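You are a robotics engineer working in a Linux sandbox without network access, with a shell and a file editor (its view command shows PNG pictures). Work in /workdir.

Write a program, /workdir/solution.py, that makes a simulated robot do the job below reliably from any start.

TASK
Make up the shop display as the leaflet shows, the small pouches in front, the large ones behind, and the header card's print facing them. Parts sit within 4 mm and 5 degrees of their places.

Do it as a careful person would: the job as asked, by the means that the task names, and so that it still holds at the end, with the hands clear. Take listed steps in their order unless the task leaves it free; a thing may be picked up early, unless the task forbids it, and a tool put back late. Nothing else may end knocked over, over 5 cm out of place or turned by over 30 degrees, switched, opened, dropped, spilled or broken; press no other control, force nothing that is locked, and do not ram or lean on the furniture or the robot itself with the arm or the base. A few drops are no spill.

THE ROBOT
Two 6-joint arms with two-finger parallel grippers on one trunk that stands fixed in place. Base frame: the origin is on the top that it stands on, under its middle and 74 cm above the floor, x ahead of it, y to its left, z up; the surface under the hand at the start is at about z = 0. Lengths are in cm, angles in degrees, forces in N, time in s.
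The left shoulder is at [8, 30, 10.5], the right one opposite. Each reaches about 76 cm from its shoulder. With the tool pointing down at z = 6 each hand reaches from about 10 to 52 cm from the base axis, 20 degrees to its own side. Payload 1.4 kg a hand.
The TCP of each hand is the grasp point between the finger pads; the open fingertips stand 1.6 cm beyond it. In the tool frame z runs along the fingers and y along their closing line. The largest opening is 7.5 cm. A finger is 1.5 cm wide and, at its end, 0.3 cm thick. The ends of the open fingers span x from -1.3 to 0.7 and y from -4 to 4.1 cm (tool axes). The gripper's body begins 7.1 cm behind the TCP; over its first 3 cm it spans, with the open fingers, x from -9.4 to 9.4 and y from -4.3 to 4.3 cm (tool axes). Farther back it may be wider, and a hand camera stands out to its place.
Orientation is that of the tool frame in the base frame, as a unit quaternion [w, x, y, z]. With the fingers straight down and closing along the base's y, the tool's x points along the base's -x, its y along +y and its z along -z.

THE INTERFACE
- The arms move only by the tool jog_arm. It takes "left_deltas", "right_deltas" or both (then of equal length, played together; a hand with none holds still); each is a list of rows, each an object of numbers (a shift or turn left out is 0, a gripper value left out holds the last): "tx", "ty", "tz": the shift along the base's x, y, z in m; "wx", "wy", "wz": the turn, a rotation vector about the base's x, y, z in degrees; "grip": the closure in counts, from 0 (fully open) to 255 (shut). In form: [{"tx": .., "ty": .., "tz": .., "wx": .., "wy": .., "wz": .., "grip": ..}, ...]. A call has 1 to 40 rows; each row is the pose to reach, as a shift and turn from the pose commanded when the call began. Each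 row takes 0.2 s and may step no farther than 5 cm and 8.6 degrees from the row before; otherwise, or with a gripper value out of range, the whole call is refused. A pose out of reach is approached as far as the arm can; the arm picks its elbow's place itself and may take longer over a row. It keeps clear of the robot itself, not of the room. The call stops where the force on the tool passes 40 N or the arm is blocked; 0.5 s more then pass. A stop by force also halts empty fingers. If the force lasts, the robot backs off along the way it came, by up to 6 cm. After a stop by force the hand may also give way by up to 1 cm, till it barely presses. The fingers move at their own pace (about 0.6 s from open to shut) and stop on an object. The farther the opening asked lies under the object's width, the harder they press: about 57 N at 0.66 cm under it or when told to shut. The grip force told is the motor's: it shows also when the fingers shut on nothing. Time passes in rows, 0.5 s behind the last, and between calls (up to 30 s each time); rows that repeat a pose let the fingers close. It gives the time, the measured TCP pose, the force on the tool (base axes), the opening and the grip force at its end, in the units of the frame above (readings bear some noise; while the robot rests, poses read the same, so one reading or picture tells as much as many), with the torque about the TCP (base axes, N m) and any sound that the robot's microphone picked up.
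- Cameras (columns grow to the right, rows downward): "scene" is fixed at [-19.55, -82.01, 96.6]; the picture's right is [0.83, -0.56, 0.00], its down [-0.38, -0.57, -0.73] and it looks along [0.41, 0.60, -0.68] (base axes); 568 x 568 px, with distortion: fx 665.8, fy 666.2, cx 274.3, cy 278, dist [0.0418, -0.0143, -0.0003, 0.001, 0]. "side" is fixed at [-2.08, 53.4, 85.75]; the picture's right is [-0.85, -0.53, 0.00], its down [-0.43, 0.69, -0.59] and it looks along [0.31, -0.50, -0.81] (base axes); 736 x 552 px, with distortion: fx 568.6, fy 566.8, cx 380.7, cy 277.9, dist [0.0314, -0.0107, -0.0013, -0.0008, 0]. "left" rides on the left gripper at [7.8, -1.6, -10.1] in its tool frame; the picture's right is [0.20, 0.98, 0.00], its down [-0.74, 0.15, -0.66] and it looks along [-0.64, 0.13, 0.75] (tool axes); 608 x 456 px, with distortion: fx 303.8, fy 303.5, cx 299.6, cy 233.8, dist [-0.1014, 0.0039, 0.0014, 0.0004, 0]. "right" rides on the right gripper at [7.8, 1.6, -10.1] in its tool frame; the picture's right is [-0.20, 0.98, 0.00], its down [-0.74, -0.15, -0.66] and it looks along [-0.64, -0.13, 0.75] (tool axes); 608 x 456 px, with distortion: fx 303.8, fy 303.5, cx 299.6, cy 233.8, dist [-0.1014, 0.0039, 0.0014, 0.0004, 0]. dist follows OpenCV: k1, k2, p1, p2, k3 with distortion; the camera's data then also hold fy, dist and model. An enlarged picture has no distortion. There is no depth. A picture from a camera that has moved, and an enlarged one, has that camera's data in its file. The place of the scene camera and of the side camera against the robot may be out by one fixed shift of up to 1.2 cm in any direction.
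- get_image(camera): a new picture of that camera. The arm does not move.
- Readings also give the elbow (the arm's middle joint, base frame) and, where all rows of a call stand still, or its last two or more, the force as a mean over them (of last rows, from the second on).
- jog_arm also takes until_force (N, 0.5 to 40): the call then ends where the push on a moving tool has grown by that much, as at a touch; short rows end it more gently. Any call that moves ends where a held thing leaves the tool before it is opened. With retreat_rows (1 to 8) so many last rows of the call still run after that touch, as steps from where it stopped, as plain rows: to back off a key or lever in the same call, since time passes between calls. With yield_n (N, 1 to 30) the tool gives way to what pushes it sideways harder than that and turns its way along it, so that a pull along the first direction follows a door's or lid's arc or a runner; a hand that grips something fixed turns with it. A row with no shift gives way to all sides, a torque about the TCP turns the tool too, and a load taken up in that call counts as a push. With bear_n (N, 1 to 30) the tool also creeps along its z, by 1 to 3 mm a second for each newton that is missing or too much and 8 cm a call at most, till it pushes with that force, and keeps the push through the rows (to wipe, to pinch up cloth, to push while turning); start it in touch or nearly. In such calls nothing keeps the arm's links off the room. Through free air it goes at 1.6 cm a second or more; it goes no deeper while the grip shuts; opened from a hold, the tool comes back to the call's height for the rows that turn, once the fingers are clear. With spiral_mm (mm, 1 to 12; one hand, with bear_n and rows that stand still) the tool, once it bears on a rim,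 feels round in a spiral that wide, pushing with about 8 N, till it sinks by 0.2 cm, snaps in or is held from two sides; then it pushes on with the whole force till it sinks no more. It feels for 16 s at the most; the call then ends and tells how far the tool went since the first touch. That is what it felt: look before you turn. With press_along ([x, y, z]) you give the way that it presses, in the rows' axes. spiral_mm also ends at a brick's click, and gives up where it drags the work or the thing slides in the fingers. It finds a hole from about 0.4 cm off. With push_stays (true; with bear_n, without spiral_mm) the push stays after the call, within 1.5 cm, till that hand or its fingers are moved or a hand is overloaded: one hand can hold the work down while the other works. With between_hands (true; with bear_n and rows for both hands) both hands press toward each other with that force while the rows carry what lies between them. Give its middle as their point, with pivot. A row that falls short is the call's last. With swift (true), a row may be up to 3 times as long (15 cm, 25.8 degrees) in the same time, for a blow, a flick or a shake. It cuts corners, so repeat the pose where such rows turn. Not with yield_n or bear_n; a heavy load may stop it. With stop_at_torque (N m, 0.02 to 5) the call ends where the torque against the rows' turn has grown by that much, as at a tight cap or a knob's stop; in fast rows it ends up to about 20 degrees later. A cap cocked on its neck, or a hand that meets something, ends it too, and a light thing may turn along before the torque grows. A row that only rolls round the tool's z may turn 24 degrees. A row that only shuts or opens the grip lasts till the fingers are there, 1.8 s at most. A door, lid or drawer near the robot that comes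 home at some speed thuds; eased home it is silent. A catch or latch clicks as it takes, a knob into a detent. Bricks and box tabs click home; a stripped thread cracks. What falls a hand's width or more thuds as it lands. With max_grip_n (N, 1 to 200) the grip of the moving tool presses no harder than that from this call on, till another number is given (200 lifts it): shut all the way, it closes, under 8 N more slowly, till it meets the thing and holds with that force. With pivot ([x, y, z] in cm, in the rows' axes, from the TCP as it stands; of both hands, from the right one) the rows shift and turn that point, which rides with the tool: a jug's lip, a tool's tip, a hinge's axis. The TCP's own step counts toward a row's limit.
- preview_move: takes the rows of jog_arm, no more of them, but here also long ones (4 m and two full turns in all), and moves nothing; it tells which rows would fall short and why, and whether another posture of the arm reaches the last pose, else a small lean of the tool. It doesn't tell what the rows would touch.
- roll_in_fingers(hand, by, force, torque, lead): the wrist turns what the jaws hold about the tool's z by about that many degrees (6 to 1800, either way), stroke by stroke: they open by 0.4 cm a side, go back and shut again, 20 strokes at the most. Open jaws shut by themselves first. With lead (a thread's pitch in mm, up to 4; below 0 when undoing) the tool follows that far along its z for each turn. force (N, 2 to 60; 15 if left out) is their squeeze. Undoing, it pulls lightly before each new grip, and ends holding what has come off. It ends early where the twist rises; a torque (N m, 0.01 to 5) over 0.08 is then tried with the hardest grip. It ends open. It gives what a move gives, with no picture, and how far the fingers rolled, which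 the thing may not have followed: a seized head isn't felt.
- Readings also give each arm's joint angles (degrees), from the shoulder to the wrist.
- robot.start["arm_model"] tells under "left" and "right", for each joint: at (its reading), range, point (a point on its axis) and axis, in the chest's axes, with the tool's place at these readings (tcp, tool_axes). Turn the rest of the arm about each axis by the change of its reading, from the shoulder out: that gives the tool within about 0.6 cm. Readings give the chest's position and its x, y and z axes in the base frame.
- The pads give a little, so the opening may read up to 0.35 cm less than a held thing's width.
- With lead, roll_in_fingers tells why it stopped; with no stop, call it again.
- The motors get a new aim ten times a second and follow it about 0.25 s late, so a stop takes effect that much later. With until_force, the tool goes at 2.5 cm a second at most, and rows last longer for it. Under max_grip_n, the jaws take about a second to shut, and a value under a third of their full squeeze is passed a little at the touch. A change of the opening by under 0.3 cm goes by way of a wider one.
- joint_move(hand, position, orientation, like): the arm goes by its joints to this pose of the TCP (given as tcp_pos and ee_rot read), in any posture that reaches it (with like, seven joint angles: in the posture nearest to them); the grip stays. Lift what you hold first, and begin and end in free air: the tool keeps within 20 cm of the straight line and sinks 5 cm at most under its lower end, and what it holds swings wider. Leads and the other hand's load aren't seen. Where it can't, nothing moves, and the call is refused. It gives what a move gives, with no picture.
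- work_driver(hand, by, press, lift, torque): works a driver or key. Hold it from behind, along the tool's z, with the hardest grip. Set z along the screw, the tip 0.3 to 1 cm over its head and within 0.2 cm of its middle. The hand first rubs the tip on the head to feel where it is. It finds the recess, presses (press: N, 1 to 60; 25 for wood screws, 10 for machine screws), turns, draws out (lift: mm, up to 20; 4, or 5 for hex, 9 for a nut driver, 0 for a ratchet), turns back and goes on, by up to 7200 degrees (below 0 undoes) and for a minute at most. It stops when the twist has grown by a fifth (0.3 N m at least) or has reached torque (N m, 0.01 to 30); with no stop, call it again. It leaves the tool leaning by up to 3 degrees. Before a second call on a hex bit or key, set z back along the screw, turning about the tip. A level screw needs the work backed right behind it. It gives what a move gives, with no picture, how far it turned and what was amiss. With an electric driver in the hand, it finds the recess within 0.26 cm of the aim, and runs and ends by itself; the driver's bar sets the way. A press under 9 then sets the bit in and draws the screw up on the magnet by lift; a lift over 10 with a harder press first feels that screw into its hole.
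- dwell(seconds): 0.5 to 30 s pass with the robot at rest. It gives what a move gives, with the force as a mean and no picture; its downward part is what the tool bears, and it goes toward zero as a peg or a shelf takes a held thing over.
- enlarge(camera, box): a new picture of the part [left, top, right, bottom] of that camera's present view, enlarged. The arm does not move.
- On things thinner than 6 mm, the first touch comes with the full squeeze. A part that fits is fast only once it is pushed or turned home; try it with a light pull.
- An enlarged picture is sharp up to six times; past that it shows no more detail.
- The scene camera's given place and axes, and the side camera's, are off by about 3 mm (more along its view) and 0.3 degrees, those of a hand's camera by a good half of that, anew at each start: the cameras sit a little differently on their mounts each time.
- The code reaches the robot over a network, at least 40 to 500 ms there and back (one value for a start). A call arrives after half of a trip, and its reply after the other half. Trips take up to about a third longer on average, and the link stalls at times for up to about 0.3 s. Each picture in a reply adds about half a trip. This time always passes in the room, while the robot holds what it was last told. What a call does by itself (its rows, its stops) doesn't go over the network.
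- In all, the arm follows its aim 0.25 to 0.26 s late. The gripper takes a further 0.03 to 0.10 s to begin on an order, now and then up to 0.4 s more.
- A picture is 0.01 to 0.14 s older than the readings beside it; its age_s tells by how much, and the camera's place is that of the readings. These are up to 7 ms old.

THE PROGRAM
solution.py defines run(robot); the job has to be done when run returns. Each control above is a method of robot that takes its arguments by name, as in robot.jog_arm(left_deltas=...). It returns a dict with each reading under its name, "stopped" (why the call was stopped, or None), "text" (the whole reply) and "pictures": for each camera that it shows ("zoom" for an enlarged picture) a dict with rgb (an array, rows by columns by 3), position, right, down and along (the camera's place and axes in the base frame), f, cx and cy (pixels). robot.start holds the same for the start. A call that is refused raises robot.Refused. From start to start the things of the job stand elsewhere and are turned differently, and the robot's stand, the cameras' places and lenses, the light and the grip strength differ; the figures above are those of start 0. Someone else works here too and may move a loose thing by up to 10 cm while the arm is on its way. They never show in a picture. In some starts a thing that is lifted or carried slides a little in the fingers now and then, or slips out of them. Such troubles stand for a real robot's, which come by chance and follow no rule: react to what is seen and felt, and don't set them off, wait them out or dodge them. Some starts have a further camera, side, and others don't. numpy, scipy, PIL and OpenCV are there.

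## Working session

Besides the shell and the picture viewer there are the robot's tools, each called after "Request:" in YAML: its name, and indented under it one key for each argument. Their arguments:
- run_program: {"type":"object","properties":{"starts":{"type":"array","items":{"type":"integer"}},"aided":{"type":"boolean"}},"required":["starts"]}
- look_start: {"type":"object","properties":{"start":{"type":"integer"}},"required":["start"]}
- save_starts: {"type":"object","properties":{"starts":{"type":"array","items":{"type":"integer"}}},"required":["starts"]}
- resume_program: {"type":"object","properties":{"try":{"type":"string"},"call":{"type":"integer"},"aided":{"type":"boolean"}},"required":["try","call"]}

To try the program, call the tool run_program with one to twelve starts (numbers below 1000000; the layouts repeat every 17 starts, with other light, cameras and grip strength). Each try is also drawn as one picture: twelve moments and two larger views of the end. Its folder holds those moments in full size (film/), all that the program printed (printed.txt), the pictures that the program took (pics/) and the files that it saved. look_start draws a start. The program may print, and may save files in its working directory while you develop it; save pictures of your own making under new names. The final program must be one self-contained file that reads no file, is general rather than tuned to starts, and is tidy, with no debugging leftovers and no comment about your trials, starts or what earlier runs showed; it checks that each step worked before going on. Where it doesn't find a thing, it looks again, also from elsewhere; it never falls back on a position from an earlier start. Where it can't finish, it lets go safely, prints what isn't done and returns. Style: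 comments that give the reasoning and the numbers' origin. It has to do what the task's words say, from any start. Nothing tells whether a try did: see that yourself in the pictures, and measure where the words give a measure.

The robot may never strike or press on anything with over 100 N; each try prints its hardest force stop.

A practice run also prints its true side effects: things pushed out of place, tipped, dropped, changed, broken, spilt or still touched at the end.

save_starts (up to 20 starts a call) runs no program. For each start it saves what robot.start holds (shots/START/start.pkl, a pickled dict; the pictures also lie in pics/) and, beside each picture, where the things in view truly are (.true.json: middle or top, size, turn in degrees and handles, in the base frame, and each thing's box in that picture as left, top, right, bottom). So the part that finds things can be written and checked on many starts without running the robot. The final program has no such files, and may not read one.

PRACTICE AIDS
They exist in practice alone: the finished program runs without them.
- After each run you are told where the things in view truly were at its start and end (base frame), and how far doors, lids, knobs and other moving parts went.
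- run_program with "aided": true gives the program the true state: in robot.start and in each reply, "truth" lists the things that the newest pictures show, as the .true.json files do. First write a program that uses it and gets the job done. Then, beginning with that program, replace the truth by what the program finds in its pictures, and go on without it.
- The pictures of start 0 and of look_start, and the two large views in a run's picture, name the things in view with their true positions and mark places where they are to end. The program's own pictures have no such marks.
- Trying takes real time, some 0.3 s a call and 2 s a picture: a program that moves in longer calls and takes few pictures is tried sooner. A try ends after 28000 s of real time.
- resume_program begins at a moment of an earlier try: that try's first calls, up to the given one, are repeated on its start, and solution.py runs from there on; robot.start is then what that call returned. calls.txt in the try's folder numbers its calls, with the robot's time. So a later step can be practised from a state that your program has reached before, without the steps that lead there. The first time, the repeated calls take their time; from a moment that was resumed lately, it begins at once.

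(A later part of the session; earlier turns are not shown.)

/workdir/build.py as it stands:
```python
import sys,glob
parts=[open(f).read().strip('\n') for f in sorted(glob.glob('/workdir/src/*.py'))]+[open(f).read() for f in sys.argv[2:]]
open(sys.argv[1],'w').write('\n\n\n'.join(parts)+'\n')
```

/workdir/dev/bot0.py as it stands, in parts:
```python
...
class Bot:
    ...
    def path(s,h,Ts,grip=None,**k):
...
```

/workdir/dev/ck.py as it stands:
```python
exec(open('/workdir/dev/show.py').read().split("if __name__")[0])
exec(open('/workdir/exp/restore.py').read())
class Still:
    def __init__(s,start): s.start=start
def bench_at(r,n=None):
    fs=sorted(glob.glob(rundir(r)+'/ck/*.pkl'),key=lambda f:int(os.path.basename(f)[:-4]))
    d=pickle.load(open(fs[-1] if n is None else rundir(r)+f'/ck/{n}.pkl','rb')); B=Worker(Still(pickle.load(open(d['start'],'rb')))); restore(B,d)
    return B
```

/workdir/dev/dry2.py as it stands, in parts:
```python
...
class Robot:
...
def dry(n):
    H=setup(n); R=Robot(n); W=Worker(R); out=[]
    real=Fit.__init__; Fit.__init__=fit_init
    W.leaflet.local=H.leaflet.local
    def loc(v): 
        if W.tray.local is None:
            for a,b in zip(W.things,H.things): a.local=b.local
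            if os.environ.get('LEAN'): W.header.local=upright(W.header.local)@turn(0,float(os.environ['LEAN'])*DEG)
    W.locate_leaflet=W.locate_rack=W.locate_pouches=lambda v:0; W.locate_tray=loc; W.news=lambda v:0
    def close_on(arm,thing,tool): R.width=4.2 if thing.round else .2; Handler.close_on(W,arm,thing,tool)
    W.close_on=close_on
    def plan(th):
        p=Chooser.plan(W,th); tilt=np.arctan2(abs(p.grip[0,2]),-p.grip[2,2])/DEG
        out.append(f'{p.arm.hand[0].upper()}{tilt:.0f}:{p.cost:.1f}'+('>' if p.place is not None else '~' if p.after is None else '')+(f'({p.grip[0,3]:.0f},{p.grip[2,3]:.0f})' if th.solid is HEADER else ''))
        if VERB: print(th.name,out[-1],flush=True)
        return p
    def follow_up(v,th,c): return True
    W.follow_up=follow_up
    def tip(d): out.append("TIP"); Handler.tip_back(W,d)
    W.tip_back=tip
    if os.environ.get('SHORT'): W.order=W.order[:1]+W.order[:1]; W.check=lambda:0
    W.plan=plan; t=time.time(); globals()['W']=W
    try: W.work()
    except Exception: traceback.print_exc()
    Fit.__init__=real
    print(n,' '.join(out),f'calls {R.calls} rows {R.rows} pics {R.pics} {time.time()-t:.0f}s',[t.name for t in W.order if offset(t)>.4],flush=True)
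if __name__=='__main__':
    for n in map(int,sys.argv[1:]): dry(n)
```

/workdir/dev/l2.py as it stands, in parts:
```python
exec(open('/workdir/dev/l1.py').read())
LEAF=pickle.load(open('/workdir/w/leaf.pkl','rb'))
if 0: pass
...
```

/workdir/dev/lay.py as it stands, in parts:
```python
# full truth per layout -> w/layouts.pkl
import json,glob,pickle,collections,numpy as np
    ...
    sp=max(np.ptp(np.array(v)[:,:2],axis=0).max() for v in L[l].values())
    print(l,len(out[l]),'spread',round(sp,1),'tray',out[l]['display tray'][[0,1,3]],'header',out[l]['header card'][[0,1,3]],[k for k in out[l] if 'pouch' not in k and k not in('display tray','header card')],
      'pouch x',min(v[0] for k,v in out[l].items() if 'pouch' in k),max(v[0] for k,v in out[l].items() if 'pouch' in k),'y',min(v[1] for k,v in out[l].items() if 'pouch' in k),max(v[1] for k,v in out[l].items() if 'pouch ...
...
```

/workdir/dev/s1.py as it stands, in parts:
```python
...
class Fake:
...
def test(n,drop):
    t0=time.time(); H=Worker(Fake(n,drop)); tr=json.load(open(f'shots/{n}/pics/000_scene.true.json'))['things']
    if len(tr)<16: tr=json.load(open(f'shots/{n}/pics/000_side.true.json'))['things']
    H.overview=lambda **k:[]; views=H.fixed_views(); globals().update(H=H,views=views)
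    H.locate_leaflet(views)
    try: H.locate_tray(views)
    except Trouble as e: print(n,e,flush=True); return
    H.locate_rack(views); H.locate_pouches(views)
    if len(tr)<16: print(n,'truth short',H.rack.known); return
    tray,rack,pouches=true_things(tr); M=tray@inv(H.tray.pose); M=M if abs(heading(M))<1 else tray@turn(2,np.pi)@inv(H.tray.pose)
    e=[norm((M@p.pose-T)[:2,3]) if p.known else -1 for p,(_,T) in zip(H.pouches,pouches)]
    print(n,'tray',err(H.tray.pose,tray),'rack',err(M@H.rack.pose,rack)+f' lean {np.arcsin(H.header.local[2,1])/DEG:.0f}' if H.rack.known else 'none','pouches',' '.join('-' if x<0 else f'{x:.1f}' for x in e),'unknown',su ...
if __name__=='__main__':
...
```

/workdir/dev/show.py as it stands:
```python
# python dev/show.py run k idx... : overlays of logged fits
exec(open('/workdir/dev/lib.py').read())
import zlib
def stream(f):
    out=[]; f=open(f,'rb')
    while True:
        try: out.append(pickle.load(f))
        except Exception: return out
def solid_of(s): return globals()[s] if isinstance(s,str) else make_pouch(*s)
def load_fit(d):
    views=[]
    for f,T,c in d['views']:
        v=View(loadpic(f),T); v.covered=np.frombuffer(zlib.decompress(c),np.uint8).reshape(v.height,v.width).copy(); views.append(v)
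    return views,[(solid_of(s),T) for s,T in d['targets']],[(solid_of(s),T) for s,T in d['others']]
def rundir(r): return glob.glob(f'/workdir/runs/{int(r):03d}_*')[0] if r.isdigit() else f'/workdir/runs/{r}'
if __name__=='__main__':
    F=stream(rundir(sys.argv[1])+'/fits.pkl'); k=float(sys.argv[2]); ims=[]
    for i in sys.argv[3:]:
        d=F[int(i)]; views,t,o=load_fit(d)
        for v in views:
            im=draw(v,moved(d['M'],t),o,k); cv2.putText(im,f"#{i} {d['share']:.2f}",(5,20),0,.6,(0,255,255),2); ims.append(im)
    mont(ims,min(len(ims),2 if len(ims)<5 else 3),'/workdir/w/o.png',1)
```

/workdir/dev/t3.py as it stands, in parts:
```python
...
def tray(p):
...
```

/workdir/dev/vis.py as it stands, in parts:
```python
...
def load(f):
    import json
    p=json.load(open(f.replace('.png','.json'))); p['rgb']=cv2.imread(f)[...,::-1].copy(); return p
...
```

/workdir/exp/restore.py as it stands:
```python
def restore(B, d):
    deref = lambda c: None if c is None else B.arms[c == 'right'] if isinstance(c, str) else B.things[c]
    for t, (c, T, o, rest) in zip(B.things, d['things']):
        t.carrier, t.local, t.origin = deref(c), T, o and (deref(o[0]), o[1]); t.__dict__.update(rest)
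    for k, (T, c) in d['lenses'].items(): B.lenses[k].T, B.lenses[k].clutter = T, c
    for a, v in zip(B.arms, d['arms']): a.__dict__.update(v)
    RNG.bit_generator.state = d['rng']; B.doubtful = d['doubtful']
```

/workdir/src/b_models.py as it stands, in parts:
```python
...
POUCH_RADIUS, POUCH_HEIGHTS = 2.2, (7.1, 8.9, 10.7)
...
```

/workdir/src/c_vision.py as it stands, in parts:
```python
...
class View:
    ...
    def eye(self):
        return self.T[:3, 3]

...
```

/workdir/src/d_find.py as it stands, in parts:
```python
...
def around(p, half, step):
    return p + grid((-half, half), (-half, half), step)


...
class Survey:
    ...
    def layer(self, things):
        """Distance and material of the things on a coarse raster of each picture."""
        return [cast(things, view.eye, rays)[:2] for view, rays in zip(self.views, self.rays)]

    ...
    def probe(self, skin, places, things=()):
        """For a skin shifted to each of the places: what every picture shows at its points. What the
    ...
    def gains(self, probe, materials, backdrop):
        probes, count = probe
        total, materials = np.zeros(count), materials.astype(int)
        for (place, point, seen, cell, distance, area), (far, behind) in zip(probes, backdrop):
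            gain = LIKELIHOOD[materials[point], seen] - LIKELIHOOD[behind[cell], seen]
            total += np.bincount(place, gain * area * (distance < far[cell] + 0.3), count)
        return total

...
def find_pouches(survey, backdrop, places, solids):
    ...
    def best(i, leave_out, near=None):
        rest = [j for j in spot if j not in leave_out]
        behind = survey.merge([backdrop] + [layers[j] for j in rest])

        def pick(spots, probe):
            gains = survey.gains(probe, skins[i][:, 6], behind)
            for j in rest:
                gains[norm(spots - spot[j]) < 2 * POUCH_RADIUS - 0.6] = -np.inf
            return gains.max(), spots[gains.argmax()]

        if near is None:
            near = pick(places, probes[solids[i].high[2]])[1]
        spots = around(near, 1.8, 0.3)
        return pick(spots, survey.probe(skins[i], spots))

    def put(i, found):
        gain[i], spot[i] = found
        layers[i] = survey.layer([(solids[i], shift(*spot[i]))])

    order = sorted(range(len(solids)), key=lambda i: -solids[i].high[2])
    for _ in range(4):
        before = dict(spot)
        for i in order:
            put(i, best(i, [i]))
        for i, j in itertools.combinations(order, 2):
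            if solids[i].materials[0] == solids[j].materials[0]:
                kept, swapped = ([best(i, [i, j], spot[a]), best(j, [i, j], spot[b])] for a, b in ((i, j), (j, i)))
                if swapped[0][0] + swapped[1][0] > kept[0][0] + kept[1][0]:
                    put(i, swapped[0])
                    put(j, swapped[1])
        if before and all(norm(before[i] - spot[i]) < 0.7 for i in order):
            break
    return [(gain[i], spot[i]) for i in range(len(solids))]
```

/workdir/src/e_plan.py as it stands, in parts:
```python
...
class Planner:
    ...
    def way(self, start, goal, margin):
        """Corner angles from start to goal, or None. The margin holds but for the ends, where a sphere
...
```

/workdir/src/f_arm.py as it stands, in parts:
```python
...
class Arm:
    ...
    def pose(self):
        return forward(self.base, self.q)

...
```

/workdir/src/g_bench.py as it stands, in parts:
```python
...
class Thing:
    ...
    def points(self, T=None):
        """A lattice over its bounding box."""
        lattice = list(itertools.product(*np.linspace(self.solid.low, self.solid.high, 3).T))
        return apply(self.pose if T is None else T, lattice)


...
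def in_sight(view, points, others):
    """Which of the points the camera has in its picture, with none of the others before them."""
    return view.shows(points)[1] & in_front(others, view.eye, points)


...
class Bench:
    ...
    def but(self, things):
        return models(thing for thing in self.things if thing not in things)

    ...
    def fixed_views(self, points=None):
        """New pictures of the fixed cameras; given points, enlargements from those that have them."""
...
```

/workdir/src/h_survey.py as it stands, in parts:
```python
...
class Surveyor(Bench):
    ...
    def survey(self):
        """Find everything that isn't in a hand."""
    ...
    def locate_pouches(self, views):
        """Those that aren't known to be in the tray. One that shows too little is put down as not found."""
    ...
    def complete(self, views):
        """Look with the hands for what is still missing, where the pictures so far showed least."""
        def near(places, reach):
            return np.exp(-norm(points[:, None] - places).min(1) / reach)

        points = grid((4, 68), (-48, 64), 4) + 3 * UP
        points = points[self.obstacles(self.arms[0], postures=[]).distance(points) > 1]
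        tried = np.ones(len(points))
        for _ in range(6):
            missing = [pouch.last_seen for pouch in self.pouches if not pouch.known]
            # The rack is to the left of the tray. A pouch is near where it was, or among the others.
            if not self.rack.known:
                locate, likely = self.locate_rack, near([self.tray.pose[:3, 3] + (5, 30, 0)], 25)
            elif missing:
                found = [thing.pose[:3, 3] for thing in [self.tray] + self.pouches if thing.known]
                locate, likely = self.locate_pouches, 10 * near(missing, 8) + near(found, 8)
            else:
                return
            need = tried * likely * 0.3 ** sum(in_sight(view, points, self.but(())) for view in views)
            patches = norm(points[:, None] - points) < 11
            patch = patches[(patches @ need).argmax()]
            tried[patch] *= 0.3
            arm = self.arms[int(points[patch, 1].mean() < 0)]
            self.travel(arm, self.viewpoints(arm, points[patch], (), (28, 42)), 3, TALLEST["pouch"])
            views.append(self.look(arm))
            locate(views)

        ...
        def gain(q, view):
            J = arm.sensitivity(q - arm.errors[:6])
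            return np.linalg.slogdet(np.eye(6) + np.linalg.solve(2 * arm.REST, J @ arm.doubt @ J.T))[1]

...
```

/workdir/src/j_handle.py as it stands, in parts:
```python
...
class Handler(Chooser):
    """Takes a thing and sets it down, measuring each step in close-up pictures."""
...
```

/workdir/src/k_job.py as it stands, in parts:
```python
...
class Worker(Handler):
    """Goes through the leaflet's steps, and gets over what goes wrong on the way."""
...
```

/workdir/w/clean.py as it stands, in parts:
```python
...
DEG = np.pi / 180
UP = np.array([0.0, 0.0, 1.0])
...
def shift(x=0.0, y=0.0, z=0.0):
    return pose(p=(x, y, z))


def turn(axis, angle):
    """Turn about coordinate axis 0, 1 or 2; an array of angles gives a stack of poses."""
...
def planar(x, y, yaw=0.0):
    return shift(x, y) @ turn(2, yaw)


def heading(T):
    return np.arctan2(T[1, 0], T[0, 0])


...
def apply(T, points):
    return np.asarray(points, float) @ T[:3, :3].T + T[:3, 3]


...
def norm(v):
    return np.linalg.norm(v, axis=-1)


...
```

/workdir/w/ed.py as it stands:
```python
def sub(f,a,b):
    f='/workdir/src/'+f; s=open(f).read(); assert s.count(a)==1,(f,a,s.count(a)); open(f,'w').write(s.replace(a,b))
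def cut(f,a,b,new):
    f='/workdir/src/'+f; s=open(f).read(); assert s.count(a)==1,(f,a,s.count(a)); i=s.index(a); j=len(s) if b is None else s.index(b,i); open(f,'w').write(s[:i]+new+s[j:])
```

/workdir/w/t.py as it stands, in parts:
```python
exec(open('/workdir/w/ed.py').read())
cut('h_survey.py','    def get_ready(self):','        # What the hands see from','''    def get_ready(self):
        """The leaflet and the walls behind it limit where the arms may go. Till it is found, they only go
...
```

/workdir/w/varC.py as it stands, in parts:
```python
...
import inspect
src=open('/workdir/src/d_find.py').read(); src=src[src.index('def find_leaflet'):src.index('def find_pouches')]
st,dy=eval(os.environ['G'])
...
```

```bash
cd /workdir && cat > dev/p5.py <<'E'
# find_pouches alone, scene or side camera only, true tray/rack; counts wrong ones. python dev/p5.py cam starts
exec(open('/workdir/dev/s1.py').read().split("def err")[0])
if os.environ.get('OLD'): exec(open('/workdir/w/src_bak10/d_find.py').read())
LAY=pickle.load(open('w/layouts.pkl','rb')); leaf=pickle.load(open('w/leaf.pkl','rb'))
tot=np.zeros(3,int); t0=time.time()
for n in map(int,sys.argv[2:]):
    H=Worker(Fake(n,False)); L=LAY[n%17]
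    t=L['display tray']; H.tray.put(planar(t[0],t[1],t[3]*DEG)); h=L['header card']; H.rack.put(planar(h[0],h[1],h[3]*DEG)@shift(0,-9.4)); H.leaflet.put(leaf[n%17])
    views=[v for v,c in zip(H.fixed_views(),H.lenses) if c in sys.argv[1]]
    H.locate_pouches(views)
    e=np.array([norm(p.pose[:2,3]-L[p.name][:2]) if p.known else -1 for p in H.pouches[:9]])
    r=np.array([((e>=0)&(e<3)).sum(),(e>=3).sum(),(e<0).sum()]); tot+=r
    if r[1]: print(n,r,end='; ',flush=True)
print('\nright/wrong/unknown',tot,f'{time.time()-t0:.0f}s')
E
python - <<'E'
exec(open('/workdir/w/ed.py').read())
sub('d_find.py','''        if near is None:
            near = pick(places, probes[solids[i].high[2]])[1]
        spots = around(near, 1.8, 0.3)
        return pick(spots, survey.probe(skins[i], spots))
''','''        spots = around(pick(places, probes[solids[i].high[2]])[1], 1.8, 0.3)
        return pick(spots, survey.probe(skins[i], spots))
''')
sub('d_find.py','''            for j in rest:
                gains[norm(spots - spot[j]) < 2 * POUCH_RADIUS - 0.6] = -np.inf
''','''            for j in rest:
                gains[norm(spots - spot[j]) < 2 * POUCH_RADIUS - 0.6] = -np.inf
            if near is not None:
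                # Taken for another size, a pouch seems up to 5 cm nearer or farther.
                gains[norm(spots - near) > 5] = -np.inf
''')
E
(OLD=1 python dev/p5.py scene $(seq 400 450) 470 > w/a.txt & python dev/p5.py scene $(seq 400 450) 470 > w/b.txt; wait; cat w/a.txt w/b.txt)
```

```text
405 [8 1 0]; 410 [6 3 0]; 413 [7 1 1]; 420 [7 2 0]; 421 [6 2 1]; 424 [7 1 1]; 426 [7 1 1]; 427 [7 1 1]; 428 [3 1 5]; 438 [4 2 3]; 444 [8 1 0]; 470 [6 3 0]; 
right/wrong/unknown [396  19  53] 201s
400 [7 1 1]; 405 [8 1 0]; 410 [7 2 0]; 413 [7 1 1]; 419 [7 2 0]; 420 [8 1 0]; 421 [7 2 0]; 424 [7 1 1]; 426 [5 4 0]; 427 [7 1 1]; 428 [3 1 5]; 438 [4 2 3]; 444 [8 1 0]; 
right/wrong/unknown [399  20  49] 257s
```

```bash
cd /workdir && python - <<'E'
exec(open('/workdir/w/ed.py').read())
sub('d_find.py','''                kept, swapped = ([best(i, [i, j], spot[a]), best(j, [i, j], spot[b])] for a, b in ((i, j), (j, i)))
                if swapped[0][0] + swapped[1][0] > kept[0][0] + kept[1][0]:
                    put(i, swapped[0])
                    put(j, swapped[1])
''','''                ways = []
                for a, b in itertools.permutations((spot[i], spot[j])):
                    put(i, *best(i, [i, j], a))
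                    ways.append(((gain[i], spot[i]), best(j, [j], b)))
                for k, found in zip((i, j), max(ways, key=lambda way: way[0][0] + way[1][0])):
                    put(k, *found)
''')
sub('d_find.py','''    def put(i, found):
        gain[i], spot[i] = found
        layers[i] = survey.layer([(solids[i], shift(*spot[i]))])
''','''    def put(i, worth, place):
        gain[i], spot[i], layers[i] = worth, place, survey.layer([(solids[i], shift(*place))])
''')
sub('d_find.py','''            put(i, best(i, [i]))
''','''            put(i, *best(i, [i]))
''')
sub('d_find.py','''    return [(gain[i], spot[i]) for i in range(len(solids))]''','''    return [best(i, [i], spot[i]) for i in range(len(solids))]''')
E
(python dev/p5.py scene $(seq 400 425) > w/a.txt & python dev/p5.py scene $(seq 426 450) 470 > w/b.txt; wait; cat w/a.txt w/b.txt)
```

```text
400 [7 1 1]; 405 [8 1 0]; 419 [7 2 0]; 420 [8 1 0]; 421 [7 1 1]; 424 [7 1 1]; 
right/wrong/unknown [211   7  16] 122s
426 [5 3 1]; 427 [7 1 1]; 428 [1 3 5]; 438 [5 1 3]; 442 [7 1 1]; 444 [8 1 0]; 
right/wrong/unknown [188  10  36] 130s
```

```bash
cd /workdir && python - <<'E'
exec(open('/workdir/w/ed.py').read())
sub('h_survey.py','''        """Look with the hands for what is still missing, where the pictures so far showed least."""
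        def near(places, reach):
            return np.exp(-norm(points[:, None] - places).min(1) / reach)
''','''        """Look with the hands for what is still missing, where the pictures so far showed least. From
        afar a pouch can pass for one of another size, so each is looked at from nearby too."""
        def near(places, reach):
            return np.exp(-norm(points[:, None] - places).min(1) / reach)

        def unchecked(pouch):
            band = apply(pouch.pose, [UP * (pouch.solid.high[2] - 2)])
            return not any(in_sight(view, band, self.but([pouch])) for view in views if view.lens is None)
''')
sub('h_survey.py','''            missing = [pouch.last_seen for pouch in self.pouches if not pouch.known]
''','''            missing = [pouch.last_seen for pouch in self.pouches if not pouch.known]
            if count < 2 and not any(thing.held for thing in self.things):
                missing += [pouch.pose[:3, 3] for pouch in self.pouches if pouch.known and not pouch.placed and unchecked(pouch)]
''')
sub('h_survey.py','''        for _ in range(6):
            missing =''','''        for count in range(7):
            missing =''')
E
sed -n '/def complete/,/locate(views)/p' src/h_survey.py
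```

```text
    def complete(self, views):
        """Look with the hands for what is still missing, where the pictures so far showed least. From
        afar a pouch can pass for one of another size, so each is looked at from nearby too."""
        def near(places, reach):
            return np.exp(-norm(points[:, None] - places).min(1) / reach)

        def unchecked(pouch):
            band = apply(pouch.pose, [UP * (pouch.solid.high[2] - 2)])
            return not any(in_sight(view, band, self.but([pouch])) for view in views if view.lens is None)

        points = grid((4, 68), (-48, 64), 4) + 3 * UP
        points = points[self.obstacles(self.arms[0], postures=[]).distance(points) > 1]
        tried = np.ones(len(points))
        for count in range(7):
            missing = [pouch.last_seen for pouch in self.pouches if not pouch.known]
            if count < 2 and not any(thing.held for thing in self.things):
                missing += [pouch.pose[:3, 3] for pouch in self.pouches if pouch.known and not pouch.placed and unchecked(pouch)]
            # The rack is to the left of the tray. A pouch is near where it was, or among the others.
            if not self.rack.known:
                locate, likely = self.locate_rack, near([self.tray.pose[:3, 3] + (5, 30, 0)], 25)
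            elif missing:
                found = [thing.pose[:3, 3] for thing in [self.tray] + self.pouches if thing.known]
                locate, likely = self.locate_pouches, 10 * near(missing, 8) + near(found, 8)
            else:
                return
            need = tried * likely * 0.3 ** sum(in_sight(view, points, self.but(())) for view in views)
            patches = norm(points[:, None] - points) < 11
            patch = patches[(patches @ need).argmax()]
            tried[patch] *= 0.3
            arm = self.arms[int(points[patch, 1].mean() < 0)]
            self.travel(arm, self.viewpoints(arm, points[patch], (), (28, 42)), 3, TALLEST["pouch"])
            views.append(self.look(arm))
            locate(views)
```

```bash
cd /workdir && cat > dev/lay2.py <<'E'
exec(open('/workdir/dev/ck.py').read())
import re
out={}
for r in sorted(glob.glob('/workdir/runs/0[23]*_start*')):
    n=int(r.split('start')[-1]); fs=sorted(glob.glob(r+'/ck/*.pkl'),key=lambda f:int(os.path.basename(f)[:-4]))
    if len(fs)<10: continue
    d=pickle.load(open(fs[0],'rb')); th=d['things']
    if any(t[1] is None for t in th): continue
    out.setdefault(n%17,[]).append(np.array([[*t[1][:2,3],heading(t[1])] for t in th[:3]+th[9:]]))
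res={}
for l in sorted(out):
    a=np.array(out[l]); a[...,2]=a[:1,:,2]+(a[...,2]-a[:1,:,2]+np.pi)%(2*np.pi)-np.pi; m=np.median(a,0); res[l]=m
    err=norm(a[:,3:,:2]-m[3:,:2])
    print(l,len(a),'rack',m[1,:2].round(),'leaf',m[2,:2].round(),round(m[2,2]/DEG),'pouch x',m[3:,0].min().round(),m[3:,0].max().round(),'y',m[3:,1].min().round(),m[3:,1].max().round(),'wrong',(err>3).sum(1))
pickle.dump(res,open('/workdir/w/layouts2.pkl','wb'))
E
python dev/lay2.py
```

```text
0 4 rack [27. 30.] leaf [52.  7.] 2 pouch x 14.0 60.0 y -38.0 -16.0 wrong [0 0 0 0]
1 3 rack [28. 39.] leaf [50. 20.] -3 pouch x 21.0 55.0 y -29.0 -7.0 wrong [0 2 0]
2 4 rack [36. 44.] leaf [53. 16.] 0 pouch x 13.0 54.0 y -29.0 0.0 wrong [0 0 0 0]
3 5 rack [29. 43.] leaf [52. 11.] -1 pouch x 16.0 62.0 y -28.0 -6.0 wrong [0 0 0 0 0]
4 5 rack [24. 55.] leaf [46. 31.] 3 pouch x 14.0 58.0 y -15.0 9.0 wrong [0 0 0 0 0]
5 3 rack [26. 40.] leaf [50. 13.] 1 pouch x 10.0 55.0 y -32.0 -2.0 wrong [0 0 0]
6 4 rack [28. 31.] leaf [50.  8.] 12 pouch x 14.0 55.0 y -36.0 -10.0 wrong [0 0 0 0]
7 4 rack [60. 43.] leaf [54.  7.] -45 pouch x 4.0 34.0 y -18.0 13.0 wrong [0 0 0 0]
8 4 rack [28. 32.] leaf [47.  8.] 0 pouch x 16.0 59.0 y -39.0 -18.0 wrong [0 0 0 0]
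9 3 rack [25. 31.] leaf [52.  1.] 0 pouch x 15.0 54.0 y -37.0 -12.0 wrong [0 0 0]
10 2 rack [24. 40.] leaf [48.  7.] 0 pouch x 9.0 52.0 y -33.0 -7.0 wrong [0 0]
11 4 rack [28. 34.] leaf [47. 12.] 4 pouch x 16.0 55.0 y -39.0 -15.0 wrong [0 0 0 4]
12 2 rack [27. 31.] leaf [52.  7.] -4 pouch x 16.0 57.0 y -38.0 -18.0 wrong [0 0]
13 3 rack [19. 51.] leaf [52. 26.] -2 pouch x 13.0 58.0 y -17.0 8.0 wrong [2 0 0]
14 2 rack [22. 51.] leaf [50. 27.] 0 pouch x 14.0 54.0 y -16.0 3.0 wrong [0 0]
15 2 rack [29. 51.] leaf [48. 33.] -5 pouch x 13.0 54.0 y -19.0 5.0 wrong [0 0]
16 3 rack [36. 45.] leaf [52. 20.] 1 pouch x 12.0 57.0 y -27.0 -5.0 wrong [0 0 0]
```

```bash
cd /workdir && echo "with side: $(ls shots/*/pics/000_side.png | wc -l) of $(ls -d shots/* | wc -l)"; cat > dev/dry3.py <<'E'
# logic test on made-up layouts. python dev/dry3.py seeds...
exec(open('/workdir/dev/dry2.py').read().split("if __name__=='__main__':\n    for n in map")[0])
LAY=pickle.load(open('w/layouts2.pkl','rb'))
def rect(T,x,y): return apply(T,[(a,b,0) for a in np.linspace(-x,x,9) for b in np.linspace(-y,y,9)])
def made(seed):
    g=np.random.default_rng(seed)
    while True:
        l=int(g.integers(17)) if g.random()>.15 else 7; m=LAY[l]
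        G=shift(g.uniform(-3,3),g.uniform(-4,4))@shift(33,10)@turn(2,g.uniform(-8,8)*DEG)@shift(-33,-10)
        tray=G@planar(m[0,0]+g.uniform(-2,2),m[0,1]+g.uniform(-2,2),m[2,2]+(90*g.integers(4)+g.uniform(-25,25))*DEG)
        rack=G@planar(m[1,0]+g.uniform(-2,2),m[1,1]+g.uniform(-2,2),m[2,2]+(-90+g.uniform(-30,30))*DEG); leaf=G@planar(*m[2])
        P=apply(G,np.c_[m[3:,:2]+g.uniform(-1.5,1.5,(12,2)),np.zeros(12)])
        A=rect(tray,13.4,10.5); B=np.vstack([rect(rack,7.4,10.2),rect(rack@shift(0,5.4),12.7,4)]); F=np.array([(6,30,0),(6,-30,0),(0,0,0)])
        C=apply(leaf,[(0,y,0) for y in np.linspace(-21,21,20)])
        d=lambda a,b: norm(a[:,None]-b).min()
        if d(A,B)>3 and d(A,P)>3.5 and d(B,P)>5 and d(A,F)>9 and d(B,F)>7 and d(P,F)>9.5 and d(A,C)>1.5 and d(B,C)>1.5 and d(P,C)>3 and (norm(P[:,None]-P)+99*np.eye(12)).min()>6.3: return l,tray,rack,leaf,P
def setup(seed):
    l,tray,rack,leaf,P=made(seed); H=Handler(Fake(l)); H.tray.put(tray); H.rack.put(rack); H.leaflet.put(leaf)
    for p,x in zip(H.pouches,P): p.put(shift(*x))
    print('seed',seed,'from',l,'tray',tray[:2,3].round(),round(heading(tray)/DEG),'rack',rack[:2,3].round(),round(heading(rack)/DEG),flush=True)
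    return H
_R=Robot.__init__
Robot.__init__=lambda s,n:_R(s,made(n)[0])
if __name__=='__main__':
    for n in map(int,sys.argv[1:]): dry(n)
E
sed -i 's/W.locate_leaflet=W.locate_rack=W.locate_pouches=lambda v:0/W.locate_leaflet=W.locate_rack=W.locate_pouches=lambda v:0/' dev/dry2.py; time timeout 560 python dev/dry3.py 1
```

```text
with side: 137 of 137
seed 1 from 7 tray [37. 21.] 125 rack [61. 44.] -151
no clear way for the right arm; trying again
1 L16:4.4 L16:1.9 L24:3.4 L32:2.1 L32:2.3 L8:2.8 L0:2.1 L0:2.0 L0:2.0 L16:0.4 L8:0.2 L16:0.5 L0:0.0 L10:0.3 L40:3.0 L16:0.9 L24:1.2 L50:1.0(5,15) calls 405 rows 2516 pics 277 57s []
real	0m58.312s
user	0m51.193s
sys	0m7.076s
```

```bash
cd /workdir && cp -r src w/src_bak11 && echo "{n:{'scene':1} for n in (470,167,169,171,173,175,177)}" > exp/opt.txt && python build.py solution.py exp/dbg.py && (nohup nice -n 19 python dev/dry3.py $(seq 2 70) > w/dry3.txt 2>&1 &) ; sleep 2
```

```text
(no output)
```

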